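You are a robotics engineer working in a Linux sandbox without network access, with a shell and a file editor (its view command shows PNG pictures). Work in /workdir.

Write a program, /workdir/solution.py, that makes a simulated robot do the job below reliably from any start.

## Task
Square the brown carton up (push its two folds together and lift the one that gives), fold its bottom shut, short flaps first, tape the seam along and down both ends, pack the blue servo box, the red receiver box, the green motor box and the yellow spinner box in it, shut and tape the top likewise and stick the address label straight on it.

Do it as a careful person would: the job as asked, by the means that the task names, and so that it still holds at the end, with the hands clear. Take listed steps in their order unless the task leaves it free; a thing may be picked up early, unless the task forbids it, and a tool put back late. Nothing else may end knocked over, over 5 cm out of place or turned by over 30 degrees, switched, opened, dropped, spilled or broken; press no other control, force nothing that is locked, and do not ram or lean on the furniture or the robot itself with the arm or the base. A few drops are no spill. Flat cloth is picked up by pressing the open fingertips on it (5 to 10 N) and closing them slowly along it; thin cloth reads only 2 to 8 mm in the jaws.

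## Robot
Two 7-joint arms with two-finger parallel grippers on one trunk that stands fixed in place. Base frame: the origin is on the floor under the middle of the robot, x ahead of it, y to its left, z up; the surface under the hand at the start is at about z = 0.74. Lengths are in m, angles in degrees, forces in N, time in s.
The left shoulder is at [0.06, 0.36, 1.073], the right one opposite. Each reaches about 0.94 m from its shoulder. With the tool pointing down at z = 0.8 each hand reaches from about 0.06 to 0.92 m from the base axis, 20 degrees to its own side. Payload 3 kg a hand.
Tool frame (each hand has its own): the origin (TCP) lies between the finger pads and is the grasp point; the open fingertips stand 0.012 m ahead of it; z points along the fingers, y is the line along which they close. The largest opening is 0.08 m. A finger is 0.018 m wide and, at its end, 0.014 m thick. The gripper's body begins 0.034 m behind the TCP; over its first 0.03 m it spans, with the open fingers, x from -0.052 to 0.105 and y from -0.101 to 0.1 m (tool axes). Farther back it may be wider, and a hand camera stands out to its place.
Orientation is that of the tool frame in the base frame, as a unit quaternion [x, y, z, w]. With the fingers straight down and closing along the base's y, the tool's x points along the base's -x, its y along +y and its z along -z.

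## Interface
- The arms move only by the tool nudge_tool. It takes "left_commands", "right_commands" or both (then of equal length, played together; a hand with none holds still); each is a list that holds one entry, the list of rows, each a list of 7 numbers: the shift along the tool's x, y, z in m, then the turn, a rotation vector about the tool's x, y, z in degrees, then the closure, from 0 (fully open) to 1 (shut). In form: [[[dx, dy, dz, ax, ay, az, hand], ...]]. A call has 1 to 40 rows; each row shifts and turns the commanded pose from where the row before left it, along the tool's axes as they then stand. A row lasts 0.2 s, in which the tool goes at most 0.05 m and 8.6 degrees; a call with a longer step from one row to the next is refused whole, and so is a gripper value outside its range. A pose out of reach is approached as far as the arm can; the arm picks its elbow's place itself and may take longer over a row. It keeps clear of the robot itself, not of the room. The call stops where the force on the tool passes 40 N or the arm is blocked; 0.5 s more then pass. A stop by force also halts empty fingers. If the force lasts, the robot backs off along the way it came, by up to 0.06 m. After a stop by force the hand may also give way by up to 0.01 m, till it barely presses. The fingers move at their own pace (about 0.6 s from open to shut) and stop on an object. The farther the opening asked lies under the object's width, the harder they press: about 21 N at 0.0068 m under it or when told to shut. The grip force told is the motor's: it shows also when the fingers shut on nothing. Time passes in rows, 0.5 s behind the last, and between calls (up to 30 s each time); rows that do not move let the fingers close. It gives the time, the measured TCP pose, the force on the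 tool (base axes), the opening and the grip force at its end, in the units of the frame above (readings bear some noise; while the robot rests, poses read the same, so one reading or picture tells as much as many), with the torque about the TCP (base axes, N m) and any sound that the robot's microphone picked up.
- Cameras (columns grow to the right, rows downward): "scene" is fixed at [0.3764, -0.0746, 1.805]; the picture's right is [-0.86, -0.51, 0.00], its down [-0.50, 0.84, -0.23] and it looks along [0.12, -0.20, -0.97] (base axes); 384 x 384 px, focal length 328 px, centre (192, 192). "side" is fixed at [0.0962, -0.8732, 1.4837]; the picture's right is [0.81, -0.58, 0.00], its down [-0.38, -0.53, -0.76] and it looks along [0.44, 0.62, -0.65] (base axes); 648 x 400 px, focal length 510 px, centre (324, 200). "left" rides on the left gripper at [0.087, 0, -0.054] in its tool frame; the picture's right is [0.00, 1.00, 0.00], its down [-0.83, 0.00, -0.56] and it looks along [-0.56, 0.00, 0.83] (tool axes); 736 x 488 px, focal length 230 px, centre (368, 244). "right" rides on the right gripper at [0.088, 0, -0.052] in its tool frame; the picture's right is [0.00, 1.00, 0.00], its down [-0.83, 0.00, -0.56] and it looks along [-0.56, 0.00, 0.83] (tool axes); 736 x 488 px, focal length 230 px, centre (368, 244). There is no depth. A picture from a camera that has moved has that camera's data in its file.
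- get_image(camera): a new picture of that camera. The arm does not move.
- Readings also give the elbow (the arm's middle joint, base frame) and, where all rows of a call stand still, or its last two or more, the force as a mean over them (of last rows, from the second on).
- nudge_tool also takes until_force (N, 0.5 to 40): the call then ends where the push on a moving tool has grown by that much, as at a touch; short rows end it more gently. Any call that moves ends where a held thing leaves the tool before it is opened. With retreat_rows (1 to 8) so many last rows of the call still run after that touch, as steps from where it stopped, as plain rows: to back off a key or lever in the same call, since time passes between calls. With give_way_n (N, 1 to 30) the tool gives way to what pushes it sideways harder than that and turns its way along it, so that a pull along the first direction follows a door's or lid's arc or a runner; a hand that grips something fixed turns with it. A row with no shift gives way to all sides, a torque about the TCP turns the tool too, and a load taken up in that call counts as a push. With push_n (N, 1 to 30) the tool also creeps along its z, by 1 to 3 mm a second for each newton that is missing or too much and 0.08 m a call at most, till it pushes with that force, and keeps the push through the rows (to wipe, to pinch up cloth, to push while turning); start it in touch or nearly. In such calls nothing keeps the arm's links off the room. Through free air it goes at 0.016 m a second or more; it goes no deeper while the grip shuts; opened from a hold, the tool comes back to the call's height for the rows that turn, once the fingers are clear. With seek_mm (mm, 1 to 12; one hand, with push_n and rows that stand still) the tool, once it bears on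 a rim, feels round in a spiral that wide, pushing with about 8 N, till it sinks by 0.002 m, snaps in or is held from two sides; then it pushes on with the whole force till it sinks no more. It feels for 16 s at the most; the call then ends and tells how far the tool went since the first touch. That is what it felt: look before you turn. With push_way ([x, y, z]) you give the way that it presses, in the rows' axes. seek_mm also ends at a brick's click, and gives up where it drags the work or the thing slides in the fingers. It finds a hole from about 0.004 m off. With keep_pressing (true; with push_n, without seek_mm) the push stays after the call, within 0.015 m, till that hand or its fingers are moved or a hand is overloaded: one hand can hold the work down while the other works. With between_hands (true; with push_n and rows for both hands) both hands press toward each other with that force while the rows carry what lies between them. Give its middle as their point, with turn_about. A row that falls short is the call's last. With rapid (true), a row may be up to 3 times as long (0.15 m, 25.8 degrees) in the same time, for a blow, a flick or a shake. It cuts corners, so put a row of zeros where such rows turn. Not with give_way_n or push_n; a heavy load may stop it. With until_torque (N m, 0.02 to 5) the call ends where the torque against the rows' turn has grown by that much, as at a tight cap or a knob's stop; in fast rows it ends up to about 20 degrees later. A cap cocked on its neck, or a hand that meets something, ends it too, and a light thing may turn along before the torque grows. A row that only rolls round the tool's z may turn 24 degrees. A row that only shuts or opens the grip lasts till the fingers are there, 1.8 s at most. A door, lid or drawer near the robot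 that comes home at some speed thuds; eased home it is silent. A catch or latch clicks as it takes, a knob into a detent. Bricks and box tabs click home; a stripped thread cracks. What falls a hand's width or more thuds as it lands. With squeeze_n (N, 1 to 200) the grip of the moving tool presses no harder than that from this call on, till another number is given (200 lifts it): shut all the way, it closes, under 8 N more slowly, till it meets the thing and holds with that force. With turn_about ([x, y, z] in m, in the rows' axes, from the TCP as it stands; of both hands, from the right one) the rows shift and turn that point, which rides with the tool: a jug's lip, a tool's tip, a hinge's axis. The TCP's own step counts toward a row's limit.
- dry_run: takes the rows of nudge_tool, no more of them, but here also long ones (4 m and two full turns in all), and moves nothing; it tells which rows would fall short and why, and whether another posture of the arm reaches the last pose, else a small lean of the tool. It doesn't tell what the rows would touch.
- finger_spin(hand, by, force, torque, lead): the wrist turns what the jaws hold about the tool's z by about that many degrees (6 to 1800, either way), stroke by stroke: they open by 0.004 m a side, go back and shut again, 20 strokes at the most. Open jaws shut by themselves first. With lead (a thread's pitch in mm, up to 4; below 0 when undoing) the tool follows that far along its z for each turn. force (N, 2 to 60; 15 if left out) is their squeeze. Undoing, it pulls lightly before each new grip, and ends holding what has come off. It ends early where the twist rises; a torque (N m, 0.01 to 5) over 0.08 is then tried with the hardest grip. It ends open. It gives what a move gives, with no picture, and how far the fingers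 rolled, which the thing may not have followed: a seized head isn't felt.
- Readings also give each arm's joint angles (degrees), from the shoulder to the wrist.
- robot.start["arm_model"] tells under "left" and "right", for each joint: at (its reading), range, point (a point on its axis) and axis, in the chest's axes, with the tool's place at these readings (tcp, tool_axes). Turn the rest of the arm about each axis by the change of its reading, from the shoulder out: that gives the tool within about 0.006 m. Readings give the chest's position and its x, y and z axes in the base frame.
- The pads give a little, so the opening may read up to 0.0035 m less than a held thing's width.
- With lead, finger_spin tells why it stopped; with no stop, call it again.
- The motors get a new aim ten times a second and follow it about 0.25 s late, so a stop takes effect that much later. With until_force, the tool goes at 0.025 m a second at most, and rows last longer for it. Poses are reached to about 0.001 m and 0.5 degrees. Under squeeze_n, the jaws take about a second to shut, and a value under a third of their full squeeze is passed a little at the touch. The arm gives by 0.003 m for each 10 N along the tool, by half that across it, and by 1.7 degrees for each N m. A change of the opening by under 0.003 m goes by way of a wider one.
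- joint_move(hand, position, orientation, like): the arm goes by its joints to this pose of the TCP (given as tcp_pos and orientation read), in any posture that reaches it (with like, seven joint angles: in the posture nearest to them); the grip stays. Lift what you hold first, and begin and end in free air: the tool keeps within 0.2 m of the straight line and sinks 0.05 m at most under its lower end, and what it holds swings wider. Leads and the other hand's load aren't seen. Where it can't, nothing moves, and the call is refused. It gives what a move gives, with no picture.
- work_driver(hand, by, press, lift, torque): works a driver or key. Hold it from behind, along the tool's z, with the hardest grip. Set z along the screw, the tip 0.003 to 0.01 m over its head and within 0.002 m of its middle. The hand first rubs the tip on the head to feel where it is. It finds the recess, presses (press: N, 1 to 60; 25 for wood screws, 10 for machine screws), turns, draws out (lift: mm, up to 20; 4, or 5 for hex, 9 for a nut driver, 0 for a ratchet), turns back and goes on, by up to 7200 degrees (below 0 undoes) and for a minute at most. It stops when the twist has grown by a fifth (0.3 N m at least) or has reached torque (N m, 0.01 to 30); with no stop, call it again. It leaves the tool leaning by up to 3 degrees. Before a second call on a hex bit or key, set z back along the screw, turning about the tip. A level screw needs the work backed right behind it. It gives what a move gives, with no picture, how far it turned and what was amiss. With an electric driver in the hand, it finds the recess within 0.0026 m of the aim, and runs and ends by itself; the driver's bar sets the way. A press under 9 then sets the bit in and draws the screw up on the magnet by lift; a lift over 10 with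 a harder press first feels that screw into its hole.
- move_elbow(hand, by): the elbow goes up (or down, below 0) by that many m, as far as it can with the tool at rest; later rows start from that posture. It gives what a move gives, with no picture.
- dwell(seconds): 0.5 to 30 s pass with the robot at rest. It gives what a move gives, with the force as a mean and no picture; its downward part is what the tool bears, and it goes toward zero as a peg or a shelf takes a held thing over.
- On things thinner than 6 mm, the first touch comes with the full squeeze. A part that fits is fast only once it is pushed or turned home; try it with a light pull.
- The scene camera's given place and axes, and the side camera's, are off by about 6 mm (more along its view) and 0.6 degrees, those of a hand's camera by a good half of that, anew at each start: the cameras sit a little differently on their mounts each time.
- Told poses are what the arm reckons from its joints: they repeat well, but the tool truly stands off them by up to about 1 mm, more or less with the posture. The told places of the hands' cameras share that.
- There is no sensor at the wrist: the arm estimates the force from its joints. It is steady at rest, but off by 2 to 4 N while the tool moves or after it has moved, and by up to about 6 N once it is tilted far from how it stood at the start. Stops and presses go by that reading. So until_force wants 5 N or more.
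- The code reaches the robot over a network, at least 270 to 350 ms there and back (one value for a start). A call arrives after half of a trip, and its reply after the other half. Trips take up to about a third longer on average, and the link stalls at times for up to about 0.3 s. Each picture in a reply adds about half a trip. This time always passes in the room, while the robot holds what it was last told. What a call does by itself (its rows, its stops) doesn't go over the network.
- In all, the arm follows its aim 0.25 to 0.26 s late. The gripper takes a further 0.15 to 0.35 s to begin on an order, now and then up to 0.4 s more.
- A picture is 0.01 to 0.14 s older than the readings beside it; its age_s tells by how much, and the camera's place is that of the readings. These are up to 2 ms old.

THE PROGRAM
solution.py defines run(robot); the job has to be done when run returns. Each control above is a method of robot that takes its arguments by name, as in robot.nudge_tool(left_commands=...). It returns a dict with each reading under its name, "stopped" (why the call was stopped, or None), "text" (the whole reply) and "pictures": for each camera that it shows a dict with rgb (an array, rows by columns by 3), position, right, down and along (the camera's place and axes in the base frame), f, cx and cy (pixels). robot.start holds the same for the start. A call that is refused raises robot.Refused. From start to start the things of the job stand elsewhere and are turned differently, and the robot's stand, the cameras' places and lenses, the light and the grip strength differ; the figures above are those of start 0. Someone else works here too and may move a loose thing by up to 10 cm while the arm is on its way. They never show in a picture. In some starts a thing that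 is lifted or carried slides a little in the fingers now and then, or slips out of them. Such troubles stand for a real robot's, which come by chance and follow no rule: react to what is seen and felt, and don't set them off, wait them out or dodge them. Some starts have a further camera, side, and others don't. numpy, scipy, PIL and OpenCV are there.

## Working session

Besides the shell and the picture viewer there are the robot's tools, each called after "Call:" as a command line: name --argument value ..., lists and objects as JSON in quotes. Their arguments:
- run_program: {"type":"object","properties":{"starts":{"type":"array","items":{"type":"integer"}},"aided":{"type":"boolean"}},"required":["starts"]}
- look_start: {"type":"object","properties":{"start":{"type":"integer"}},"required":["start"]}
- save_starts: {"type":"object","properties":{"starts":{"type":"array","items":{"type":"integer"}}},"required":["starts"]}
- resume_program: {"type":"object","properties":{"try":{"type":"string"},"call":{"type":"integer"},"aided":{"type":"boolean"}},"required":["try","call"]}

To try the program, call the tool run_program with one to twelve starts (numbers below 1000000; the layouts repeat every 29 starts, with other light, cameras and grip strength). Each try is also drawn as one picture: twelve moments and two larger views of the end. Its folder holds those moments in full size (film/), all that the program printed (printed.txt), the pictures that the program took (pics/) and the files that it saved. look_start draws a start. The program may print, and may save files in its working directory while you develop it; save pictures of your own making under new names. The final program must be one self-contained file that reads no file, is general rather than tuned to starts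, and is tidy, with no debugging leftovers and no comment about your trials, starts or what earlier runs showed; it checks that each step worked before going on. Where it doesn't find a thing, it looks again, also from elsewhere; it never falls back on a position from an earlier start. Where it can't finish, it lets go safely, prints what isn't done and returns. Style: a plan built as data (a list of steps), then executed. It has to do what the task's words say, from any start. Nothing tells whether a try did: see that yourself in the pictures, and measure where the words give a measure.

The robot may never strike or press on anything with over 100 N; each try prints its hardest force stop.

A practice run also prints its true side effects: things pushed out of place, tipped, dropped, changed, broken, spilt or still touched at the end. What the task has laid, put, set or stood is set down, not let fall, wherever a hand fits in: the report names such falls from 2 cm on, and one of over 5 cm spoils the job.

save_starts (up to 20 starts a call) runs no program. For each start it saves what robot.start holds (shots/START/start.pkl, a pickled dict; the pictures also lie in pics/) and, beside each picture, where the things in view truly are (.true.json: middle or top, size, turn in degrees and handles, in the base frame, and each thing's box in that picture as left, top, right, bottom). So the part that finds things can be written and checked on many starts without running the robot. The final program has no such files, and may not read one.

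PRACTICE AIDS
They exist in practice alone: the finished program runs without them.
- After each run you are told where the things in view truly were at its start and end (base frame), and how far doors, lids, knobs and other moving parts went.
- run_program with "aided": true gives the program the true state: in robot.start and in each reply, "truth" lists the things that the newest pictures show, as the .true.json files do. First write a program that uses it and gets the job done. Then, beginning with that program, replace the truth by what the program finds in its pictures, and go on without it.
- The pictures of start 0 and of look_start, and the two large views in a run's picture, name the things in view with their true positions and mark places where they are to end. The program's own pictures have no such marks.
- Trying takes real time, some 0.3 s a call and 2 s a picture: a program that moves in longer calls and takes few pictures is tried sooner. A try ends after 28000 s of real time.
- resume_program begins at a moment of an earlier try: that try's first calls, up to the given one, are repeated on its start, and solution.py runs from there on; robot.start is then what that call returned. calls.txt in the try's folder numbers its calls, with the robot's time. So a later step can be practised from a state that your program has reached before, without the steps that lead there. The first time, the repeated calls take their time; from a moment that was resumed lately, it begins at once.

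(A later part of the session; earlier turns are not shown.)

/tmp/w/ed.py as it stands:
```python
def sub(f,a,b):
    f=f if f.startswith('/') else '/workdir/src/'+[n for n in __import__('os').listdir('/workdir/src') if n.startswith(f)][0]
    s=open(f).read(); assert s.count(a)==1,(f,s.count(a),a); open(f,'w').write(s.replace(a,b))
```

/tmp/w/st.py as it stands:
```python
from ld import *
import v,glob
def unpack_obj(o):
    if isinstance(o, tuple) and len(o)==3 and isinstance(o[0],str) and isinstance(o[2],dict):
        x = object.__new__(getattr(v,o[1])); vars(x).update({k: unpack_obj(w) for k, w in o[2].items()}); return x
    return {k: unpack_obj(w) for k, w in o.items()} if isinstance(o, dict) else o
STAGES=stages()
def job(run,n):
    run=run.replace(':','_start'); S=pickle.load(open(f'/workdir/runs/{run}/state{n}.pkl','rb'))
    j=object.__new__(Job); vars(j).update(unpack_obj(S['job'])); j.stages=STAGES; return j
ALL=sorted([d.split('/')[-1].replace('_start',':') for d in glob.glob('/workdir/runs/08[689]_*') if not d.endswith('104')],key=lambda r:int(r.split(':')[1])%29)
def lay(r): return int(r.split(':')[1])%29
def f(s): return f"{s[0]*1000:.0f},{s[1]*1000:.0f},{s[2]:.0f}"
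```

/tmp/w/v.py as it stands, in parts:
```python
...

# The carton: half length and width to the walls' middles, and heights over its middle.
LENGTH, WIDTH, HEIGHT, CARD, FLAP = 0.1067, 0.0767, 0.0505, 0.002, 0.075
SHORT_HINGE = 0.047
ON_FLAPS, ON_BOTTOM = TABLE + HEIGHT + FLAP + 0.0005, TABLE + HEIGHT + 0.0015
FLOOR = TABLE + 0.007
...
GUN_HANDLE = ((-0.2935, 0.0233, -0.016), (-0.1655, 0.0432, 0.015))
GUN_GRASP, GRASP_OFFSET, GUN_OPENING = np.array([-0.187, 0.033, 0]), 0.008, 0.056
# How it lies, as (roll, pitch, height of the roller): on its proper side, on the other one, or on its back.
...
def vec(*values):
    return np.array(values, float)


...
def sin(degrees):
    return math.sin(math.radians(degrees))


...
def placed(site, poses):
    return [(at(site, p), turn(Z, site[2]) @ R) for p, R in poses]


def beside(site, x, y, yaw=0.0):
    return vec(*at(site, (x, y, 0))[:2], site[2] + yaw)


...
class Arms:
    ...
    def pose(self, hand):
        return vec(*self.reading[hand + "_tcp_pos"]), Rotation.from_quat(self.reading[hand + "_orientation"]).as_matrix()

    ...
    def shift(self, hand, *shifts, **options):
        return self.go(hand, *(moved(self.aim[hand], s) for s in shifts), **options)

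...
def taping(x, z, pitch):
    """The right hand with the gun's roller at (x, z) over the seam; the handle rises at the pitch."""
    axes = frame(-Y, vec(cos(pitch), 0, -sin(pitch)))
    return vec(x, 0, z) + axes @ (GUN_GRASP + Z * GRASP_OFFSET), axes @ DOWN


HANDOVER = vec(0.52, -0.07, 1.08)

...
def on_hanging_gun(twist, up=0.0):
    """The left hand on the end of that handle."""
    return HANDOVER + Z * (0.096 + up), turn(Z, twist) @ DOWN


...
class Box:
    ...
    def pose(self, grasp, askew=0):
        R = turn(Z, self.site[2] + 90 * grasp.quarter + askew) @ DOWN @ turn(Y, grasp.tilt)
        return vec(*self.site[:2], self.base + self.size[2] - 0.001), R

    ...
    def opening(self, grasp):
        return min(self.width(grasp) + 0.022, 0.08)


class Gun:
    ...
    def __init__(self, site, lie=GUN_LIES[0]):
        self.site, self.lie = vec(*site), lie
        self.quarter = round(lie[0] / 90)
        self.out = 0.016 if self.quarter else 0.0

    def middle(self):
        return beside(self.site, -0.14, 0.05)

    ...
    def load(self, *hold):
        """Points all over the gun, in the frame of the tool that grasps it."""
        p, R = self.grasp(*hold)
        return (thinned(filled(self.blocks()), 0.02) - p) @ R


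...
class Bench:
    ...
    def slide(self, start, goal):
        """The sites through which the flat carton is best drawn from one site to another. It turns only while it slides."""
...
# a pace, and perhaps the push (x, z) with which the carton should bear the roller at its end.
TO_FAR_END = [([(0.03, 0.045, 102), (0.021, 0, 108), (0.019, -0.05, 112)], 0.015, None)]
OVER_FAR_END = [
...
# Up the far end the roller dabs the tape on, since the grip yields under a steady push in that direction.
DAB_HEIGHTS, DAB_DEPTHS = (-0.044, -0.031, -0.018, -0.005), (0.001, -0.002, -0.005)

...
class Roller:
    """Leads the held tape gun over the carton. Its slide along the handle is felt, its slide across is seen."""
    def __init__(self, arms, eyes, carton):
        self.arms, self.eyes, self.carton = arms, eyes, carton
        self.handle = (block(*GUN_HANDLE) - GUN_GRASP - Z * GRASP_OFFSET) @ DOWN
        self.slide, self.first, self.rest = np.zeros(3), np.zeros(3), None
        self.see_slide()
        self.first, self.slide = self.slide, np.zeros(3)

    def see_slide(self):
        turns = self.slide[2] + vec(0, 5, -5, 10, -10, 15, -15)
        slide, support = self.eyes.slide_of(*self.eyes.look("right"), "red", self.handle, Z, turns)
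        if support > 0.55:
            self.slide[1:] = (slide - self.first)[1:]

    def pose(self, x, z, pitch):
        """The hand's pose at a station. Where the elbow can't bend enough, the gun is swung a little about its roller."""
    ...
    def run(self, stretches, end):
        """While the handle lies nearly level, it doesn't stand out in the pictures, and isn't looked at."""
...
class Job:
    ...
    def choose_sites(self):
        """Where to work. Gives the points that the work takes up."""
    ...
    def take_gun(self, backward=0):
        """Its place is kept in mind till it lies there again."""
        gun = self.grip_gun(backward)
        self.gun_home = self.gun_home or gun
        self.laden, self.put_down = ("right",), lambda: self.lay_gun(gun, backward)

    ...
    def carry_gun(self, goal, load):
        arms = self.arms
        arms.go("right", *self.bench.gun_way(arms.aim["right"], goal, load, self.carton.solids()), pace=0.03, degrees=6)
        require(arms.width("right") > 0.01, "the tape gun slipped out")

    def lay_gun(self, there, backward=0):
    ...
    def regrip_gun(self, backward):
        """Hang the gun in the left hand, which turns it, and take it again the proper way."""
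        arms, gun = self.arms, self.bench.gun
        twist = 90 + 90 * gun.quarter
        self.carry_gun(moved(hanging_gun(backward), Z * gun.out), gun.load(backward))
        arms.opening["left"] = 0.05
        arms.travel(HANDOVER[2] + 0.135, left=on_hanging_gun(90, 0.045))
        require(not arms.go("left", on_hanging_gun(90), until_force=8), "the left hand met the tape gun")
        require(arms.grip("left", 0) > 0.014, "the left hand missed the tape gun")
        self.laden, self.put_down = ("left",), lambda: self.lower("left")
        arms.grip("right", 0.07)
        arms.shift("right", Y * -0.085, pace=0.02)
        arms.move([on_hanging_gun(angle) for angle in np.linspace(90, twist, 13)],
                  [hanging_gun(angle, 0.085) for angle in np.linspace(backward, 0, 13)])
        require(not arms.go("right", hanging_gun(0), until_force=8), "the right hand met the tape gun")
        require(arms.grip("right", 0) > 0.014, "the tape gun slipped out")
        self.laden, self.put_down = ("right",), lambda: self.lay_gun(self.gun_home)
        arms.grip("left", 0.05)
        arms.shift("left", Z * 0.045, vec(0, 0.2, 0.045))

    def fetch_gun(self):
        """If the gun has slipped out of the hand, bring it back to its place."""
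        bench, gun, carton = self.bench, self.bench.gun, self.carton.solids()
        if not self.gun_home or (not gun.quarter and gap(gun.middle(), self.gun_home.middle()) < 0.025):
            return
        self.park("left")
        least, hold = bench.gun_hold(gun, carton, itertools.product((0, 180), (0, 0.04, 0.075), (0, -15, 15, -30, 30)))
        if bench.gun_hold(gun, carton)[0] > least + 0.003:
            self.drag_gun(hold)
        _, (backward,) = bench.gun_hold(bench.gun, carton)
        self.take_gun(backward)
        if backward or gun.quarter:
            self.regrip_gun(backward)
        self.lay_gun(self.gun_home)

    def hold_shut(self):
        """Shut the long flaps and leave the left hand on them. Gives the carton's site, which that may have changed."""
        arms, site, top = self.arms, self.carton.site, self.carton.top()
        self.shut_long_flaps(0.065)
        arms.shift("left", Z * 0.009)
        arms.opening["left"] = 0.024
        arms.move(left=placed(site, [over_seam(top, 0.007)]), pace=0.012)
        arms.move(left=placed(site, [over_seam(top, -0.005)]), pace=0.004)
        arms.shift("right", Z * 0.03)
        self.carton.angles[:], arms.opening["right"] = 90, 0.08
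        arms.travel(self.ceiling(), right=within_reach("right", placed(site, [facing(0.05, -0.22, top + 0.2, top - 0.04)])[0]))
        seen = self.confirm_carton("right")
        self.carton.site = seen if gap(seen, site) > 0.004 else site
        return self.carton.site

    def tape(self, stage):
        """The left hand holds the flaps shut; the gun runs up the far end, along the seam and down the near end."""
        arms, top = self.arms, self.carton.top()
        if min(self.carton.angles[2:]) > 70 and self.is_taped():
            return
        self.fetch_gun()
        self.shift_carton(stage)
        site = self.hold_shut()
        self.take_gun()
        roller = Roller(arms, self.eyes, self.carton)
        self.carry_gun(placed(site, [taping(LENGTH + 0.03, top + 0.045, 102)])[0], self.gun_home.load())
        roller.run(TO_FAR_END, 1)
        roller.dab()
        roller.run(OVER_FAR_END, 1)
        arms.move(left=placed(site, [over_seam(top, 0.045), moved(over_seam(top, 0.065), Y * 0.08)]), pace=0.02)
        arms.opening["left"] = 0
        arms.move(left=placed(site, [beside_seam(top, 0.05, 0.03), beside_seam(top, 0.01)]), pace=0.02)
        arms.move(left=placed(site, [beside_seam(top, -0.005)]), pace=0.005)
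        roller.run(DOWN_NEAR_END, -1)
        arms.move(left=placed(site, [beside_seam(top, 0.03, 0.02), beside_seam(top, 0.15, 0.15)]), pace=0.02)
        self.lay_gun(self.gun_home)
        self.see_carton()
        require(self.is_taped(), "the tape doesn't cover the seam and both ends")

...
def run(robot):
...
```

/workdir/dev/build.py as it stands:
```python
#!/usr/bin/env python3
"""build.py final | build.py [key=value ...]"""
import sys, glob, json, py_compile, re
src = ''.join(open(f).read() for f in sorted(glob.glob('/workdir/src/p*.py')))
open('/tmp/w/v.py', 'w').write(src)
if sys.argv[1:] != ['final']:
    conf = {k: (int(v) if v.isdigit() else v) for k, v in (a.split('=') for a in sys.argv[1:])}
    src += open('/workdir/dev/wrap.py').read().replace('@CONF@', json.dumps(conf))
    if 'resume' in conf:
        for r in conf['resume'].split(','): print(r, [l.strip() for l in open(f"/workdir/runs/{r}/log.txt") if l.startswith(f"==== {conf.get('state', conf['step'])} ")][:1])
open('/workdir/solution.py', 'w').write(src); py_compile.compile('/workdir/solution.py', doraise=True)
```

```bash
cd /tmp/w; python3 - <<'E'
from ed import sub
sub('p1','np.array([-0.187, 0.033, 0])','np.array([-0.178, 0.033, 0])')
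sub('p1','''SHORT_HINGE = 0.047
''','''SHORT_HINGE, PLAY = 0.047, 2.4
''')
sub('p1','''# The carton: half length and width to the walls' middles, and heights over its middle.
''','''# The carton: half length and width to the walls' middles, heights over its middle, and the skew that its flaps allow.
''')
sub('p3','HANDOVER = vec(0.52, -0.07, 1.08)','HANDOVER = vec(0.52, -0.07, 1.071)')
sub('p3','(0.096 + up)','(0.105 + up)')
sub('p6','HANDOVER[2] + 0.135','HANDOVER[2] + 0.144')
sub('p4','self.out = 0.016 if','self.out = 0.025 if')
sub('p6','(0, 0.04, 0.075)','(0, 0.045, 0.082)')
sub('p6','''        self.see_slide()
        self.first, self.slide = self.slide, np.zeros(3)

    def see_slide(self):
''','''        self.see_slide()
        self.first, self.slide = self.slide, np.zeros(3)

    def see_slide(self):
        """Tells whether the handle is seen to lie much as it was taken."""
''')
sub('p6','''            self.slide[1:] = (slide - self.first)[1:]
''','''            self.slide[1:] = (slide - self.first)[1:]
        return support > 0.55 and abs(self.slide[2]) < 8
''')
sub('p6','''        arms.shift("right", Z * 0.03)
        self.carton.angles[:], arms.opening["right"] = 90, 0.08
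''','''        arms.shift("right", Z * 0.03)
        if self.carton.middle == ON_FLAPS:  # The left fingers have drawn the left wall along.
            site = self.carton.site = beside(site, WIDTH * sin(self.carton.skew - PLAY), 0)
            self.carton.skew = PLAY
        self.carton.angles[:], arms.opening["right"] = 90, 0.08
''')
sub('p6','''    def tape(self, stage):''','''    def raise_gun(self, tries=3):
        """Bring the gun over the carton's far end. If it turns in the fingers on the way, take it anew."""
        self.take_gun()
        roller = Roller(self.arms, self.eyes, self.carton)
        self.carry_gun(roller.pose(LENGTH + 0.03, 0.045, 102), self.gun_home.load())
        if roller.see_slide() or tries == 1:
            return roller
        self.lay_gun(self.gun_home)
        return self.raise_gun(tries - 1)

    def tape(self, stage):''')
sub('p6','''        self.take_gun()
        roller = Roller(arms, self.eyes, self.carton)
        self.carry_gun(placed(site, [taping(LENGTH + 0.03, top + 0.045, 102)])[0], self.gun_home.load())
        roller.run(TO_FAR_END, 1)
''','''        roller = self.raise_gun()
        roller.run(DOWN_FAR_END, 1)
''')
sub('p6','TO_FAR_END = [','DOWN_FAR_END = [')
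sub('p6','(0.001, -0.002, -0.005)','(0.002, -0.002, -0.006)')
E
/workdir/dev/build.py resume=091_start129 step=9 last=9 attempts=2
```

```text
091_start129 ['==== 9 tape the bottom after call 164 cpu 52']
```

Call:
resume_program --try "091_start129" --call 164 --aided true

```text
start 129: the program ran to its end; ended at 634 s after 82 calls; force stops 0; side effects: none; picture: runs/094_start129/film.png
truly, at the start (base frame, m): brown carton middle [0.542, -0.271, 0.742], turned -77.0 degrees; blue servo box middle [0.468, -0.104, 0.754], turned 26.0 degrees; brown carton inside top [0.499, -0.281, 0.818], turned -77.0 degrees; red receiver box middle [0.43, -0.005, 0.752], turned 84.0 degrees; green motor box middle [0.549, -0.094, 0.76], turned 3.0 degrees; yellow spinner box middle [0.688, 0.023, 0.758], turned -78.0 degrees; address label middle [0.699, -0.089, 0.815], turned -120.0 degrees; yellow polishing cloth middle [0.383, 0.151, 0.763], its own corners [[0.462, 0.175, 0.743], [0.442, 0.101, 0.75], [0.401, 0.096, 0.741], [0.357, 0.234, 0.742]], 22% lying open; brown carton left bottom flap middle [0.453, -0.262, 0.748], turned to 0.0 degrees (shut 90.0, open 0.0); brown carton front bottom flap middle [0.456, -0.292, 0.742], turned to 0.0 degrees (shut 90.0, open 0.0); brown carton back bottom flap middle [0.491, -0.438, 0.751], turned to 0.0 degrees (shut 90.0, open 0.0); grey sock middle [0.561, 0.13, 0.769], its own corners (two of the hem, then the upper outer ends) [[0.535, 0.095, 0.745], [0.59, 0.147, 0.749], [0.548, 0.166, 0.75], [0.593, 0.171, 0.75]], the middle of its top edge [0.559, 0.091, 0.775], 21% lying open; brown carton right bottom flap middle [0.501, -0.466, 0.744], turned to -0.0 degrees (shut 90.0, open 0.0);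 brown carton left wall middle [0.535, -0.242, 0.748], turned to 2.0 degrees (shut 90.0, open 0.0); brown carton back wall middle [0.577, -0.417, 0.751], turned to 178.0 degrees (shut 90.0, open 0.0); brown carton right wall middle [0.584, -0.446, 0.744], turned to 2.0 degrees (shut 90.0, open 0.0)
truly, at the end (base frame, m): brown carton middle [0.546, -0.235, 0.866], turned -175.0 degrees; blue servo box middle [0.624, -0.013, 0.754], turned -3.0 degrees; brown carton inside top [0.553, -0.311, 0.911], turned -175.0 degrees; red receiver box middle [0.43, -0.005, 0.752], turned 84.0 degrees; green motor box middle [0.768, -0.229, 0.76], turned 0.0 degrees; yellow spinner box middle [0.708, 0.032, 0.758], turned -91.0 degrees; address label middle [0.699, -0.089, 0.815], turned -120.0 degrees; brown carton left bottom flap middle [0.625, -0.306, 0.913], turned to 90.0 degrees (shut 90.0, open 0.0); brown carton left wall middle [0.663, -0.301, 0.866], turned to 92.4 degrees (shut 90.0, open 0.0); brown carton back bottom flap middle [0.563, -0.349, 0.917], turned to 90.1 degrees (shut 90.0, open 0.0); brown carton front bottom flap middle [0.549, -0.273, 0.917], turned to 90.3 degrees (shut 90.0, open 0.0); brown carton back wall middle [0.566, -0.387, 0.866], turned to 87.6 degrees (shut 90.0, open 0.0); brown carton right bottom flap middle [0.488, -0.316, 0.913], turned to 90.0 degrees (shut 90.0, open 0.0); brown carton left top flap middle [0.663, -0.301, 0.782], turned to 0.0 degrees (shut 90.0, open 0.0); brown carton back top flap middle [0.566, -0.386, 0.778], turned to 1.2 degrees (shut 90.0, open 0.0); brown carton right wall middle [0.45, -0.321, 0.866], turned to 92.4 degrees (shut 90.0, open 0.0)
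truly, parts that move: brown carton left bottom flap turns from 90 (shut) to 0 (open) degrees: 0 at the start, 0 to 90 on the way, 90 at the end; brown carton front bottom flap turns from 90 (shut) to 0 (open) degrees: 0 at the start, 0 to 90.3 on the way, 90.3 at the end; brown carton back bottom flap turns from 90 (shut) to 0 (open) degrees: 0 at the start, 0 to 90.3 on the way, 90.1 at the end; brown carton right bottom flap turns from 90 (shut) to 0 (open) degrees: -0 at the start, -0 to 90.1 on the way, 90 at the end; brown carton left wall turns from 90 (shut) to 0 (open) degrees: 2 at the start, 2 to 92.4 on the way, 92.4 at the end; brown carton back wall turns from 90 (shut) to 0 (open) degrees: 178 at the start, 87.6 to 178 on the way, 87.6 at the end; brown carton right wall turns from 90 (shut) to 0 (open) degrees: 2 at the start, 2 to 92.4 on the way, 92.4 at the end; brown carton back top flap turns from 90 (shut) to 0 (open) degrees: 0.4 at the start, 0.4 to 1.2 on the way, 1.2 at the end
The carton is packed, taped and labelled.
```

```bash
cd /workdir; grep -vE "get_i" runs/094_start129/log.txt | cut -c1-210 | sed -n 7,70p
```

```text
[171] nudge hold_shut:1936 t445 |L 500,-312,934 F-2,-0,7 w24.1 q46,45,14,83,-40,30,49 ## Fb=90 
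[172] nudge hold_shut:1937 t446 |R 631,-344,959 F2,-2,0 w0.0 q-22,16,16,117,30,57,-119
[173] nudge hold_shut:1942 t449 |R 597,-438,1080 F1,-3,-0 w79.4 q-23,1,12,115,9,68,-122
   FIT card 557,-313 4.8 q0.75 d -2,-1 0.6
[175] nudge grip_gun:1851 t455 |R 450,-620,1100 F2,-1,-1 w79.4 q-41,-15,7,130,2,64,-36
[176] joint grip_gun:1851 t457 |L 500,-313,934 F1,-0,8 w24.1 q46,45,14,83,-40,30,49 |R 450,-620,1100 F2,-2,1 w79.4 q0,-18,-31,130,-10,65,-26 ## C[546,-236,866 y-175 t90] 
[177] nudge grip_gun:1854 t461 |R 572,-668,938 F2,-3,-1 w55.6 q-2,20,-30,116,14,47,-62
   FIT gun 749,-629 22.2 q0.56 d -0,2 0.2
[179] nudge home_in:1513 t463 |R 573,-666,837 F2,-2,1 w55.6 q-6,31,-24,116,21,37,-67 ## gun[599,-636,769 y22 t0] 
   FIT gun 749,-631 22.0 q0.52 d -0,-2 -0.1
[181] nudge home_in:1513 t467 |R 571,-667,776 F1,-1,-0 w55.6 q-9,39,-21,114,26,32,-70
[182] nudge grip_gun:1857 t469 |R 572,-667,777 F0,-2,0 w22.0 q-9,39,-21,114,26,32,-70 ## gun[600,-636,769 y22 t0] 
   SLIDE red 0.9,-0.6 -0.3 q0.95
[184] nudge carry_gun:1881 t475 |R 668,-487,930 F2,-2,-2 w22.0 q-9,36,-18,92,48,85,-6 ## gun[706,-482,911 y-21 t52] 
[185] nudge carry_gun:1881 t480 |R 764,-304,1131 F2,-1,-2 w22.0 q-12,43,-2,71,84,107,76 ## gun[773,-290,1091 y146 t99] 
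   SLIDE red -0.2,-1.7 8.5 q0.89
[187] nudge carry_gun:1881 t486 |R 668,-486,931 F1,-1,-2 w22.0 q-10,36,-17,92,48,85,-6 ## gun[706,-481,912 y-22 t52] 
[188] nudge carry_gun:1881 t492 |R 572,-667,807 F2,-3,-5 w22.0 q-7,35,-24,116,24,34,-69 ## gun[598,-637,793 y22 t9] 
[189] nudge lay_gun:1889 t494 |R 572,-667,778 F1,-2,-1 w22.0 q-9,38,-21,115,26,31,-71 ## gun[600,-636,770 y22 t0] 
[190] nudge leave_gun:1868 t495 |R 572,-667,777 F1,-2,1 w56.0 q-9,39,-21,114,26,32,-70 ## gun[600,-636,769 y22 t0] 
[191] nudge leave_gun:1870 t498 |R 572,-667,927 F2,-3,0 w56.0 q-2,21,-31,116,15,46,-63
[192] nudge grip_gun:1851 t501 |R 450,-620,1100 F1,-2,-0 w56.0 q2,-18,-33,130,-10,65,-25
[193] joint grip_gun:1851 t502 |L 500,-313,934 F-1,-1,8 w24.1 q46,45,14,83,-40,30,49 |R 450,-620,1100 F1,-2,-0 w56.0 q2,-18,-33,130,-10,65,-25
[194] nudge grip_gun:1854 t506 |R 572,-668,937 F2,-2,-0 w56.0 q-1,21,-32,116,15,48,-63
   FIT gun 751,-629 22.2 q0.51 d 2,1 0.2
[196] nudge home_in:1513 t508 |R 574,-666,837 F1,-2,-1 w56.0 q-5,32,-26,116,22,37,-67 ## C[546,-235,866 y-175 t90] 
   FIT gun 751,-632 22.0 q0.51 d -0,-2 -0.2
[198] nudge home_in:1513 t512 |R 574,-668,778 F1,-2,-0 w56.0 q-9,39,-21,114,26,32,-70 ## C[546,-236,866 y-175 t90] 
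[199] nudge grip_gun:1857 t514 |R 573,-668,778 F2,-2,2 w22.0 q-9,39,-21,114,26,32,-70 ## gun[601,-637,769 y22 t0] 
   SLIDE red 1.9,-0.1 -0.2 q0.96
[201] nudge carry_gun:1881 t520 |R 668,-486,931 F2,-3,-3 w22.0 q-9,36,-17,92,48,85,-6 ## gun[707,-483,913 y-24 t49] 
[202] nudge carry_gun:1881 t525 |R 764,-305,1131 F4,-2,-3 w22.0 q-13,43,-2,71,83,107,77 ## gun[773,-292,1091 y158 t96] 
   SLIDE red 0.1,-1.1 5.2 q0.94
   SLIDE red -1.2,-0.5 5.6 q0.97
[205] nudge tape:1966 t529 |R 781,-303,1022 F4,-3,-1 w22.0 q-10,55,-5,63,80,106,81 ## gun[783,-295,980 y-176 t90] 
   SLIDE red -1.6,-0.2 5.5 q0.96
[207] nudge tape:1967 t533 |R 771,-304,1040 F4,-2,-2 w22.4 q-10,51,-5,66,79,107,81 <heard: rip> ## gun[773,-296,997 y-175 t90] 
   SLIDE red -2.3,-0.7 5.5 q0.97
[209] nudge tape:1967 t540 |R 765,-304,1067 F6,-2,-2 w22.7 q-10,48,-4,69,79,107,81 <heard: rip, rip> ## gun[768,-296,1023 y-176 t90] 
   SLIDE red -2.7,-0.5 5.4 q0.97
[211] nudge tape:1968 t548 |R 704,-308,1109 F6,-4,9 w22.0 q-9,32,-8,89,78,106,62 <heard: rip> ## gun[717,-299,1067 y-174 t90] 
   SLIDE red -1.9,-1.0 4.8 q0.96
[213] nudge tape:1968 t550 |R 693,-308,1110 F5,-3,10 w22.0 q-9,30,-8,92,78,106,59 ## gun[707,-299,1068 y-179 t90] 
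   SLIDE red -2.1,-1.2 5.0 q0.97
[215] nudge tape:1968 t553 |R 660,-311,1112 F4,-4,9 w22.0 q-9,24,-8,100,76,106,52 <heard: rip> ## gun[676,-301,1072 y19 t90] 
   SLIDE red -2.1,-1.0 4.8 q0.93
[217] nudge tape:1968 t556 |R 613,-314,1114 F4,-1,6 w22.0 q-10,16,-9,110,74,106,44 <heard: rip> ## gun[633,-305,1076 y8 t90] 
[218] nudge tape:1969 t558 |L 490,-232,998 F-1,1,-2 w24.1 q37,27,19,103,-38,27,46 ## C[546,-235,866 y-175 t90] Ft=2 gun[632,-305,1076 y9 t90] 
[219] nudge tape:1971 t561 |L 554,-244,943 F-2,1,-2 w0.0 q-1,63,59,96,-37,11,-29 ## gun[632,-305,1076 y8 t90] 
[220] nudge tape:1972 t563 |L 553,-245,934 F-2,-1,9 w0.0 q0,64,58,95,-37,10,-29 ## C[546,-236,866 y-175 t90] Ft=1 gun[632,-305,1076 y7 t90] 
   SLIDE red -2.2,-1.1 4.7 q0.92
[222] nudge tape:1973 t565 |R 566,-318,1115 F4,-4,10 w22.0 q-11,10,-10,120,72,106,40 <heard: rip> ## gun[587,-308,1077 y7 t90] 
   SLIDE red 0.2,0.8 6.0 q0.97
[224] nudge tape:1973 t568 |R 513,-324,1115 F4,-4,8 w22.0 q-12,2,-11,129,68,105,34 <heard: rip, rip> ## gun[536,-314,1079 y1 t89] 
   SLIDE red -0.6,-0.5 5.4 q1.00
[226] nudge tape:1973 t573 |R 390,-331,1105 F0,-2,5 w22.0 q-16,-16,-15,150,60,106,13 <heard: rip, rip> ## gun[423,-320,1077 y5 t90] 
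   SLIDE red -0.8,-2.3 4.7 q0.85
[228] nudge tape:1973 t578 |R 323,-335,1061 F3,-3,-1 w22.0 q-18,-19,-20,160,53,106,-14 ## gun[363,-323,1047 y5 t91] 
[229] nudge tape:1973 t584 |R 280,-338,1005 F0,-3,-1 w22.0 q-19,-13,-26,166,47,103,-46 <heard: rip> ## gun[322,-326,1007 y5 t90] 
[230] nudge tape:1973 t585 |R 281,-338,994 F-0,-3,-1 w22.4 q-18,-10,-26,165,47,102,-48 <heard: rip> ## C[546,-235,866 y-175 t90] gun[323,-326,994 y5 t90] 
[231] nudge tape:1973 t587 |R 282,-338,966 F-0,-4,0 w22.4 q-17,-3,-26,164,48,100,-54 <heard: rip> ## gun[324,-326,967 y5 t90] 
[232] nudge tape:1973 t594 |R 309,-336,1035 F4,-3,-2 w22.4 q-18,-17,-22,162,50,103,-6 ## gun[344,-324,1011 y5 t90] 
   SLIDE red 2.2,-2.6 4.1 q0.69
[234] nudge tape:1973 t597 |R 320,-334,1144 F4,-1,-2 w22.0 q-19,-31,-20,157,55,112,19 <heard: snap> ## C[546,-236,866 y-175 t90] gun[352,-322,1116 y7 t91] 
```

```bash
cd /tmp/w; /workdir/dev/build.py attempts=7; cat > s7.py <<'E'
from st import *
for r in ALL:
    j=job(r,1); j.choose_sites(); old=job(r,2).sites
    print(lay(r),' '.join(f"{k[:3]} {f(s)} ({f(old[k])})" for k,s in j.sites.items() if k!='lying'))
E
python3 s7.py; cp -r /workdir/src src_095
```

```text
0 bot 565,-310,5 (565,-310,0) top 545,-315,5 (545,-315,0)
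1 bot 565,-310,5 (565,-310,0) top 545,-315,0 (545,-315,0)
2 bot 565,-320,5 (565,-320,0) top 535,-315,5 (545,-315,0)
3 bot 545,-310,5 (555,-320,0) top 515,-335,0 (515,-335,0)
4 bot 565,-310,5 (565,-310,0) top 545,-335,0 (545,-335,0)
5 bot 565,-310,5 (565,-310,0) top 555,-315,5 (555,-315,0)
6 bot 565,-310,5 (565,-310,0) top 525,-315,5 (535,-315,0)
7 bot 565,-310,5 (565,-310,0) top 555,-315,5 (555,-315,0)
8 bot 565,-310,5 (565,-310,0) top 545,-315,5 (545,-315,0)
9 bot 565,-310,5 (565,-310,0) top 545,-315,5 (545,-315,0)
10 bot 565,-310,5 (565,-310,0) top 545,-315,0 (545,-315,0)
11 bot 565,-310,5 (565,-310,0) top 555,-315,5 (555,-315,0)
12 bot 565,-310,5 (565,-310,0) top 555,-315,5 (555,-315,5)
13 bot 565,-310,5 (565,-310,0) top 535,-325,0 (535,-325,0)
14 bot 565,-310,5 (565,-310,0) top 535,-315,5 (545,-325,0)
15 bot 555,-310,5 (565,-310,0) top 515,-315,5 (525,-315,0)
16 bot 565,-310,5 (565,-310,0) top 555,-315,0 (555,-315,0)
17 bot 565,-310,5 (565,-310,0) top 535,-315,5 (545,-315,0)
18 bot 565,-310,5 (565,-310,0) top 545,-315,0 (545,-315,0)
19 bot 565,-310,5 (565,-310,0) top 555,-315,5 (555,-315,0)
20 bot 565,-310,5 (565,-310,0) top 545,-315,5 (545,-315,0)
21 bot 565,-310,5 (565,-310,0) top 545,-315,5 (545,-315,0)
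22 bot 545,-300,5 (545,-300,5) top 515,-315,5 (505,-325,0)
23 bot 565,-310,5 (565,-310,0) top 515,-305,10 (545,-315,0)
24 bot 565,-310,5 (565,-310,0) top 535,-315,5 (545,-315,0)
25 bot 565,-310,5 (565,-310,0) top 555,-315,5 (555,-315,0)
26 bot 545,-310,0 (535,-310,5) top 515,-345,0 (505,-335,0)
27 bot 545,-310,0 (545,-300,5) top 515,-325,0 (515,-325,0)
28 bot 565,-310,5 (565,-310,0) top 555,-315,5 (555,-315,0)
```

Call:
run_program --starts '[171,167,168,156,170,159,158,173,161,150]' --aided true

```text
start 171: the program ran to its end; ended at 1158 s after 442 calls; force stops 0; side effects: none; picture: runs/095_start171/film.png
truly, at the start (base frame, m): brown carton middle [0.526, -0.308, 0.742], turned -86.0 degrees; blue servo box middle [0.592, 0.007, 0.754], turned 124.0 degrees; brown carton inside top [0.482, -0.311, 0.818], turned -86.0 degrees; red receiver box middle [0.537, -0.09, 0.752], turned -36.0 degrees; green motor box middle [0.45, -0.122, 0.76], turned 152.0 degrees; yellow spinner box middle [0.807, -0.049, 0.758], turned -94.0 degrees; address label middle [0.646, -0.113, 0.815], turned -85.0 degrees; brown carton back bottom flap middle [0.447, -0.463, 0.751], turned to 0.0 degrees (shut 90.0, open 0.0); brown carton right bottom flap middle [0.453, -0.493, 0.744], turned to -0.0 degrees (shut 90.0, open 0.0); brown carton back wall middle [0.536, -0.458, 0.751], turned to 178.0 degrees (shut 90.0, open 0.0); brown carton right wall middle [0.538, -0.488, 0.744], turned to 2.0 degrees (shut 90.0, open 0.0); brown carton back top flap middle [0.624, -0.452, 0.751], turned to 0.0 degrees (shut 90.0, open 0.0); brown carton right top flap middle [0.622, -0.482, 0.744], turned to -0.0 degrees (shut 90.0, open 0.0); red tape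 gun middle [0.564, -0.663, 0.769], turned 10.0 degrees; brown carton front bottom flap middle [0.438, -0.314, 0.742], turned to 0.0 degrees (shut 90.0, open 0.0); grey sock middle [0.561, 0.13, 0.769], its own corners (two of the hem, then the upper outer ends) [[0.535, 0.095, 0.745], [0.59, 0.147, 0.749], [0.548, 0.166, 0.75], [0.593, 0.171, 0.75]], the middle of its top edge [0.559, 0.091, 0.775], 21% lying open
truly, at the end (base frame, m): brown carton middle [0.561, -0.234, 0.792], turned 4.0 degrees; blue servo box middle [0.561, -0.272, 0.759], turned -81.0 degrees; brown carton inside top [0.567, -0.31, 0.748], turned 4.0 degrees; red receiver box middle [0.565, -0.341, 0.757], turned -88.0 degrees; green motor box middle [0.568, -0.345, 0.789], turned -177.0 degrees; yellow spinner box middle [0.563, -0.28, 0.791], turned 3.0 degrees; address label middle [0.563, -0.273, 0.845], turned 95.0 degrees; red tape gun middle [0.566, -0.662, 0.769], turned 10.0 degrees; brown carton back top flap middle [0.563, -0.349, 0.843], turned to 90.0 degrees (shut 90.0, open 0.0); yellow polishing cloth middle [0.383, 0.151, 0.763], its own corners [[0.462, 0.175, 0.743], [0.442, 0.101, 0.75], [0.401, 0.096, 0.741], [0.357, 0.234, 0.742]], 22% lying open; brown carton left top flap middle [0.495, -0.317, 0.839], turned to 90.0 degrees (shut 90.0, open 0.0); brown carton back wall middle [0.566, -0.387, 0.792], turned to 87.6 degrees (shut 90.0, open 0.0); brown carton left wall middle [0.457, -0.319, 0.792], turned to 92.4 degrees (shut 90.0, open 0.0); red terry cloth middle [0.627, 0.304, 0.76], its own corners [[0.617, 0.329, 0.743], [0.731, 0.328, 0.743], [0.74, 0.3, 0.743], [0.544, 0.37, 0.743]], 26% lying open; brown carton front top flap middle [0.564, -0.272, 0.843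], turned to 90.3 degrees (shut 90.0, open 0.0); brown carton right top flap middle [0.632, -0.304, 0.839], turned to 90.0 degrees (shut 90.0, open 0.0)
truly, parts that move: brown carton back bottom flap turns from 90 (shut) to 0 (open) degrees: 0 at the start, 0 to 90.3 on the way, 90 at the end; brown carton right bottom flap turns from 90 (shut) to 0 (open) degrees: -0 at the start, -0 to 151.4 on the way, 89.7 at the end; brown carton back wall turns from 90 (shut) to 0 (open) degrees: 178 at the start, 45 to 178 on the way, 87.6 at the end; brown carton right wall turns from 90 (shut) to 0 (open) degrees: 2 at the start, 2 to 135 on the way, 92.4 at the end; brown carton back top flap turns from 90 (shut) to 0 (open) degrees: 0 at the start, -121 to 90.3 on the way, 90 at the end; brown carton right top flap turns from 90 (shut) to 0 (open) degrees: -0 at the start, -22.6 to 149.7 on the way, 90 at the end; brown carton front bottom flap turns from 90 (shut) to 0 (open) degrees: 0 at the start, 0 to 90.3 on the way, 90 at the end; brown carton left bottom flap turns from 90 (shut) to 0 (open) degrees: 0 at the start, 0 to 151.3 on the way, 89.7 at the end
The carton is packed, taped and labelled.

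start 167: the program ran to its end; ended at 941 s after 387 calls; force stops 2, the hardest at 40 N; side effects: parcel spinner is still touched; picture: runs/095_start167/film.png
truly, at the start (base frame, m): brown carton middle [0.464, -0.247, 0.742], turned -83.0 degrees; blue servo box middle [0.544, -0.061, 0.754], turned 167.0 degrees; brown carton inside top [0.42, -0.252, 0.818], turned -83.0 degrees; red receiver box middle [0.429, 0.011, 0.752], turned 91.0 degrees; green motor box middle [0.685, 0.008, 0.76], turned -169.0 degrees; yellow spinner box middle [0.798, 0.001, 0.758], turned -84.0 degrees; address label middle [0.737, -0.141, 0.815], turned -86.0 degrees; brown carton back wall middle [0.482, -0.396, 0.751], turned to 178.0 degrees (shut 90.0, open 0.0); brown carton back top flap middle [0.57, -0.385, 0.751], turned to 0.0 degrees (shut 90.0, open 0.0); brown carton back bottom flap middle [0.394, -0.406, 0.751], turned to 0.0 degrees (shut 90.0, open 0.0); brown carton right bottom flap middle [0.401, -0.436, 0.744], turned to -0.0 degrees (shut 90.0, open 0.0); brown carton front top flap middle [0.552, -0.236, 0.742], turned to 0.0 degrees (shut 90.0, open 0.0); brown carton left wall middle [0.46, -0.217, 0.748], turned to 2.0 degrees (shut 90.0, open 0.0); brown carton left top flap middle [0.545, -0.207, 0.748], turned to 0.0 degrees (shut 90.0, open 0.0); brown carton front bottom flap middle [0.376, -0.258, 0.742], turned to 0.0 degrees (shut 90.0, open 0.0); brown carton left bottom flap middle [0.376, -0.227, 0.748], turned to 0.0 degrees (shut 90.0, open 0.0)
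truly, at the end (base frame, m): brown carton middle [0.521, -0.24, 0.793], turned -3.0 degrees; blue servo box middle [0.513, -0.285, 0.758], turned -3.0 degrees; brown carton inside top [0.516, -0.316, 0.748], turned -3.0 degrees; red receiver box middle [0.508, -0.351, 0.755], turned 177.0 degrees; green motor box middle [0.509, -0.351, 0.787], turned 177.0 degrees; yellow spinner box middle [0.846, 0.0, 0.964], turned -79.0 degrees; address label middle [0.737, -0.141, 0.815], turned -86.0 degrees; label feeder middle [0.763, -0.14, 0.777], turned -86.0 degrees; grey sock middle [0.705, 0.126, 0.771], its own corners (two of the hem, then the upper outer ends) [[0.659, 0.146, 0.743], [0.695, 0.106, 0.754], [0.713, 0.134, 0.741], [0.73, 0.181, 0.742]], the middle of its top edge [0.713, 0.139, 0.83], 22% lying open; brown carton back top flap middle [0.504, -0.428, 0.857], turned to -68.5 degrees (shut 90.0, open 0.0); red tape gun middle [0.555, -0.624, 0.769], turned 0.0 degrees; orange t-shirt middle [0.872, 0.31, 0.775], its own corners (two of the hem, then the upper outer ends) [[0.791, 0.315, 0.742], [0.867, 0.333, 0.741], [0.888, 0.212, 0.741], [0.811, 0.383, 0.743]], the middle of its top edge [0.964, 0.258, 0.742], 17% lying open; grey sock middle [0.561, 0.13, 0.769], its own corners (two of the hem, then the upper outer ends) [[0.535, 0.095, 0.745], [0.59, 0.147, 0.749], [0.548, 0.166, 0.75], [0.593, 0.171, 0.75]], the middle of its top edge [0.559, 0.091, 0.775], 21% lying open; brown carton back wall middle [0.506, -0.393, 0.792], turned to 87.8 degrees (shut 90.0, open 0.0); brown carton left top flap middle [0.382, -0.308, 0.868], turned to -40.5 degrees (shut 90.0, open 0.0); brown carton front top flap middle [0.523, -0.204, 0.857], turned to -69.1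 degrees (shut 90.0, open 0.0)
truly, parts that move: brown carton back wall turns from 90 (shut) to 0 (open) degrees: 178 at the start, 45 to 178 on the way, 87.8 at the end; brown carton back top flap turns from 90 (shut) to 0 (open) degrees: 0 at the start, -121.2 to 1.3 on the way, -68.5 at the end; brown carton back bottom flap turns from 90 (shut) to 0 (open) degrees: 0 at the start, 0 to 90.3 on the way, 89.8 at the end; brown carton right bottom flap turns from 90 (shut) to 0 (open) degrees: -0 at the start, -0 to 151.7 on the way, 89.8 at the end; brown carton front top flap turns from 90 (shut) to 0 (open) degrees: 0 at the start, -122.5 to 1.7 on the way, -69.1 at the end; brown carton left wall turns from 90 (shut) to 0 (open) degrees: 2 at the start, 2 to 135 on the way, 92.2 at the end; brown carton left top flap turns from 90 (shut) to 0 (open) degrees: 0 at the start, -77.3 to 0 on the way, -40.5 at the end; brown carton front bottom flap turns from 90 (shut) to 0 (open) degrees: 0 at the start, -0.2 to 90.3 on the way, 90.1 at the end
While trying to pack the yellow spinner box: the yellow box isn't where it was
While trying to pack the yellow spinner box: stopped in row 2 (right hand): the force on the tool passed its limit at 40 N (the readings are from after the stop); the commanded pose is now the measured one
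While trying to pack the yellow spinner box: the hand met something at the yellow box
While trying to pack the yellow spinner box: left hand out of reach, approached as far as the arm can: row 3 (row 3: joint 2, 4 at its end (1 is at the shoulder); short by 0.015 m and 0.0 degrees)
While trying to find the things again: left hand out of reach, approached as far as the arm can: row 1 (row 1: joint 2, 4 at its end (1 is at the shoulder); short by 0.029 m and 0.0 degrees)
While trying to find the things again: left hand out of reach, approached as far as the arm can: row 1 (row 1: joint 4 at its end (1 is at the shoulder); short by 0.019 m and 0.0 degrees)
While trying to find the things again: left hand out of reach, approached as far as the arm can: row 1 (row 1: joint 4 at its end (1 is at the shoulder); short by 0.012 m and 0.0 degrees)
While trying to let go: left hand out of reach, approached as far as the arm can: row 1 (row 1: joint 4 at its end (1 is at the shoulder); short by 0.031 m and 0.0 degrees)
Not done: pack the yellow spinner box; fold the top's short flaps; fold the top's long flaps; tape the top; take the label; stick the label on; press it on; leave the tape gun in its place; clear the hands

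start 168: the program ran to its end; ended at 1118 s after 439 calls; force stops 0; side effects: none; picture: runs/095_start168/film.png
truly, at the start (base frame, m): brown carton middle [0.499, -0.297, 0.742], turned -79.0 degrees; blue servo box middle [0.434, -0.108, 0.754], turned -172.0 degrees; brown carton inside top [0.455, -0.305, 0.818], turned -79.0 degrees; red receiver box middle [0.601, -0.004, 0.752], turned -130.0 degrees; green motor box middle [0.55, -0.13, 0.76], turned 85.0 degrees; yellow spinner box middle [0.642, -0.137, 0.758], turned -81.0 degrees; address label middle [0.743, -0.144, 0.815], turned -90.0 degrees; brown carton back bottom flap middle [0.44, -0.46, 0.751], turned to 0.0 degrees (shut 90.0, open 0.0); brown carton right bottom flap middle [0.449, -0.489, 0.744], turned to -0.0 degrees (shut 90.0, open 0.0); brown carton back wall middle [0.527, -0.444, 0.751], turned to 178.0 degrees (shut 90.0, open 0.0); yellow polishing cloth middle [0.383, 0.151, 0.763], its own corners [[0.462, 0.175, 0.743], [0.442, 0.101, 0.75], [0.401, 0.096, 0.741], [0.357, 0.234, 0.742]], 22% lying open; brown carton right wall middle [0.533, -0.474, 0.744], turned to 2.0 degrees (shut 90.0, open 0.0); brown carton front bottom flap middle [0.412, -0.313, 0.742], turned to 0.0 degrees (shut 90.0, open 0.0); brown carton left bottom flap middle [0.41, -0.283, 0.748], turned to 0.0 degrees (shut 90.0, open 0.0); grey sock middle [0.561, 0.13, 0.769], its own corners (two of the hem, then the upper outer ends) [[0.535, 0.095, 0.745], [0.59, 0.147, 0.749], [0.548, 0.166, 0.75], [0.593, 0.171, 0.75]], the middle of its top edge [0.559, 0.091, 0.775], 21% lying open; brown carton left wall middle [0.493, -0.267, 0.748], turned to 2.0 degrees (shut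 90.0, open 0.0)
truly, at the end (base frame, m): brown carton middle [0.545, -0.229, 0.792], turned 1.0 degrees; blue servo box middle [0.544, -0.272, 0.758], turned 1.0 degrees; brown carton inside top [0.546, -0.306, 0.748], turned 1.0 degrees; red receiver box middle [0.542, -0.342, 0.756], turned 1.0 degrees; green motor box middle [0.424, -0.085, 0.76], turned 180.0 degrees; yellow spinner box middle [0.705, -0.014, 0.758], turned 180.0 degrees; address label middle [0.743, -0.144, 0.815], turned -90.0 degrees; brown carton back top flap middle [0.544, -0.418, 0.857], turned to -69.5 degrees (shut 90.0, open 0.0); red tape gun middle [0.584, -0.658, 0.769], turned 10.0 degrees; yellow polishing cloth middle [0.383, 0.151, 0.763], its own corners [[0.462, 0.175, 0.743], [0.442, 0.101, 0.75], [0.401, 0.096, 0.741], [0.357, 0.234, 0.742]], 22% lying open; brown carton left top flap middle [0.412, -0.307, 0.868], turned to -42.5 degrees (shut 90.0, open 0.0); brown carton back wall middle [0.543, -0.383, 0.793], turned to 88.4 degrees (shut 90.0, open 0.0); brown carton left wall middle [0.437, -0.308, 0.793], turned to 91.6 degrees (shut 90.0, open 0.0); brown carton right top flap middle [0.658, -0.304, 0.877], turned to -10.0 degrees (shut 90.0, open 0.0); red terry cloth middle [0.627, 0.304, 0.76], its own corners [[0.617, 0.329, 0.743], [0.731, 0.328, 0.743], [0.74, 0.3, 0.743], [0.544, 0.37, 0.743]], 26% lying open
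truly, parts that move: brown carton back bottom flap turns from 90 (shut) to 0 (open) degrees: 0 at the start, 0 to 90.3 on the way, 89.8 at the end; brown carton right bottom flap turns from 90 (shut) to 0 (open) degrees: -0 at the start, -0 to 151.5 on the way, 89.8 at the end; brown carton back wall turns from 90 (shut) to 0 (open) degrees: 178 at the start, 45 to 178 on the way, 88.4 at the end; brown carton right wall turns from 90 (shut) to 0 (open) degrees: 2 at the start, 2 to 135 on the way, 91.6 at the end; brown carton front bottom flap turns from 90 (shut) to 0 (open) degrees: 0 at the start, 0 to 90.3 on the way, 90.1 at the end; brown carton left bottom flap turns from 90 (shut) to 0 (open) degrees: 0 at the start, 0 to 151.3 on the way, 89.8 at the end; brown carton left wall turns from 90 (shut) to 0 (open) degrees: 2 at the start, 2 to 135 on the way, 91.6 at the end; brown carton back top flap turns from 90 (shut) to 0 (open) degrees: 0 at the start, -122.4 to 1.4 on the way, -69.5 at the end
While trying to pack the green motor box: the green box isn't where it was
While trying to pack the green motor box: the green box isn't where it was
While trying to find the things again: the green box isn't found
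While trying to pack the green motor box: the green box isn't where it was
While trying to find the things again: the green box isn't found
While trying to find the things again: the green box isn't found
While trying to find the things again: the green box isn't found
Not done: pack the green motor box; pack the yellow spinner box; fold the top's short flaps; fold the top's long flaps; tape the top; take the label; stick the label on; press it on; leave the tape gun in its place; clear the hands

start 156: the program ran to its end; ended at 1683 s after 652 calls; force stops 0; side effects: none; picture: runs/095_start156/film.png
truly, at the start (base frame, m): blue servo box middle [0.587, -0.171, 0.754], turned -84.0 degrees; brown carton inside top [0.55, -0.377, 0.818], turned -92.0 degrees; red receiver box middle [0.496, -0.161, 0.752], turned 11.0 degrees; green motor box middle [0.684, -0.183, 0.76], turned 129.0 degrees; yellow spinner box middle [0.711, -0.092, 0.758], turned -18.0 degrees; address label middle [0.804, -0.139, 0.815], turned -100.0 degrees; brown carton left bottom flap middle [0.51, -0.346, 0.748], turned to 0.0 degrees (shut 90.0, open 0.0); brown carton front bottom flap middle [0.506, -0.376, 0.742], turned to 0.0 degrees (shut 90.0, open 0.0); brown carton back bottom flap middle [0.501, -0.526, 0.751], turned to 0.0 degrees (shut 90.0, open 0.0); brown carton left wall middle [0.595, -0.349, 0.748], turned to 2.0 degrees (shut 90.0, open 0.0); brown carton back wall middle [0.59, -0.529, 0.751], turned to 178.0 degrees (shut 90.0, open 0.0); brown carton right wall middle [0.589, -0.559, 0.744], turned to 2.0 degrees (shut 90.0, open 0.0); brown carton left top flap middle [0.68, -0.351, 0.748], turned to 0.0 degrees (shut 90.0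, open 0.0); brown carton front top flap middle [0.683, -0.381, 0.742], turned to 0.0 degrees (shut 90.0, open 0.0); brown carton back top flap middle [0.679, -0.531, 0.751], turned to 0.0 degrees (shut 90.0, open 0.0)
truly, at the end (base frame, m): brown carton middle [0.546, -0.234, 0.792], turned 8.0 degrees; blue servo box middle [0.547, -0.28, 0.758], turned -172.0 degrees; brown carton inside top [0.557, -0.31, 0.748], turned 8.0 degrees; red receiver box middle [0.557, -0.344, 0.755], turned 8.0 degrees; green motor box middle [0.557, -0.338, 0.787], turned 4.0 degrees; yellow spinner box middle [0.547, -0.279, 0.79], turned 102.0 degrees; address label middle [0.557, -0.273, 0.845], turned 98.0 degrees; brown carton back top flap middle [0.557, -0.349, 0.843], turned to 90.0 degrees (shut 90.0, open 0.0); brown carton left top flap middle [0.486, -0.321, 0.839], turned to 89.9 degrees (shut 90.0, open 0.0); brown carton back wall middle [0.562, -0.387, 0.792], turned to 88.1 degrees (shut 90.0, open 0.0); brown carton left wall middle [0.448, -0.325, 0.792], turned to 91.9 degrees (shut 90.0, open 0.0); red tape gun middle [0.678, -0.749, 0.769], turned 25.0 degrees; brown carton front top flap middle [0.551, -0.272, 0.843], turned to 90.2 degrees (shut 90.0, open 0.0); brown carton right top flap middle [0.622, -0.299, 0.839], turned to 89.9 degrees (shut 90.0, open 0.0)
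truly, parts that move: brown carton left bottom flap turns from 90 (shut) to 0 (open) degrees: 0 at the start, 0 to 151.9 on the way, 89.7 at the end; brown carton front bottom flap turns from 90 (shut) to 0 (open) degrees: 0 at the start, 0 to 90.3 on the way, 90 at the end; brown carton back bottom flap turns from 90 (shut) to 0 (open) degrees: 0 at the start, 0 to 90.3 on the way, 90 at the end; brown carton left wall turns from 90 (shut) to 0 (open) degrees: 2 at the start, 2 to 135 on the way, 91.9 at the end; brown carton back wall turns from 90 (shut) to 0 (open) degrees: 178 at the start, 45 to 178 on the way, 88.1 at the end; brown carton right wall turns from 90 (shut) to 0 (open) degrees: 2 at the start, 2 to 135 on the way, 91.9 at the end; brown carton left top flap turns from 90 (shut) to 0 (open) degrees: 0 at the start, -73.7 to 152.1 on the way, 89.9 at the end; brown carton front top flap turns from 90 (shut) to 0 (open) degrees: 0 at the start, -123.7 to 90.3 on the way, 90.2 at the end
While trying to make room: stopped in row 14 (right hand): the held thing left the tool; the commanded pose is now the measured one
While trying to tape the bottom: stopped in row 8 (right hand): the held thing left the tool; the commanded pose is now the measured one
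While trying to tape the bottom: the carton seems to have moved
While trying to tape the top: the tape doesn't cover the seam and both ends
The carton is packed, taped and labelled.

start 170: the program ran to its end; ended at 1187 s after 464 calls; force stops 0; side effects: linen sock2 was pushed out of place; picture: runs/095_start170/film.png
truly, at the start (base frame, m): brown carton middle [0.734, -0.263, 0.742], turned -77.0 degrees; blue servo box middle [0.561, -0.169, 0.754], turned -17.0 degrees; brown carton inside top [0.691, -0.274, 0.818], turned -77.0 degrees; red receiver box middle [0.734, -0.078, 0.752], turned 61.0 degrees; green motor box middle [0.646, -0.105, 0.76], turned 180.0 degrees; yellow spinner box middle [0.823, 0.005, 0.758], turned 123.0 degrees; address label middle [0.877, -0.129, 0.815], turned -72.0 degrees; yellow polishing cloth middle [0.483, 0.151, 0.763], its own corners [[0.562, 0.175, 0.743], [0.542, 0.101, 0.75], [0.501, 0.096, 0.741], [0.457, 0.234, 0.742]], 22% lying open; grey sock middle [0.661, 0.13, 0.769], its own corners (two of the hem, then the upper outer ends) [[0.635, 0.095, 0.745], [0.69, 0.147, 0.749], [0.648, 0.166, 0.75], [0.693, 0.171, 0.75]], the middle of its top edge [0.659, 0.091, 0.775], 21% lying open; brown carton back bottom flap middle [0.682, -0.43, 0.751], turned to 0.0 degrees (shut 90.0, open 0.0); brown carton front bottom flap middle [0.648, -0.284, 0.742], turned to 0.0 degrees (shut 90.0, open 0.0); brown carton left bottom flap middle [0.645, -0.253, 0.748], turned to 0.0 degrees (shut 90.0, open 0.0); brown carton right bottom flap middle [0.693, -0.458, 0.744], turned to -0.0 degrees (shut 90.0, open 0.0); brown carton back wall middle [0.769, -0.409, 0.751], turned to 178.0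 degrees (shut 90.0, open 0.0); brown carton left wall middle [0.727, -0.234, 0.748], turned to 2.0 degrees (shut 90.0, open 0.0); brown carton right wall middle [0.776, -0.439, 0.744], turned to 2.0 degrees (shut 90.0, open 0.0)
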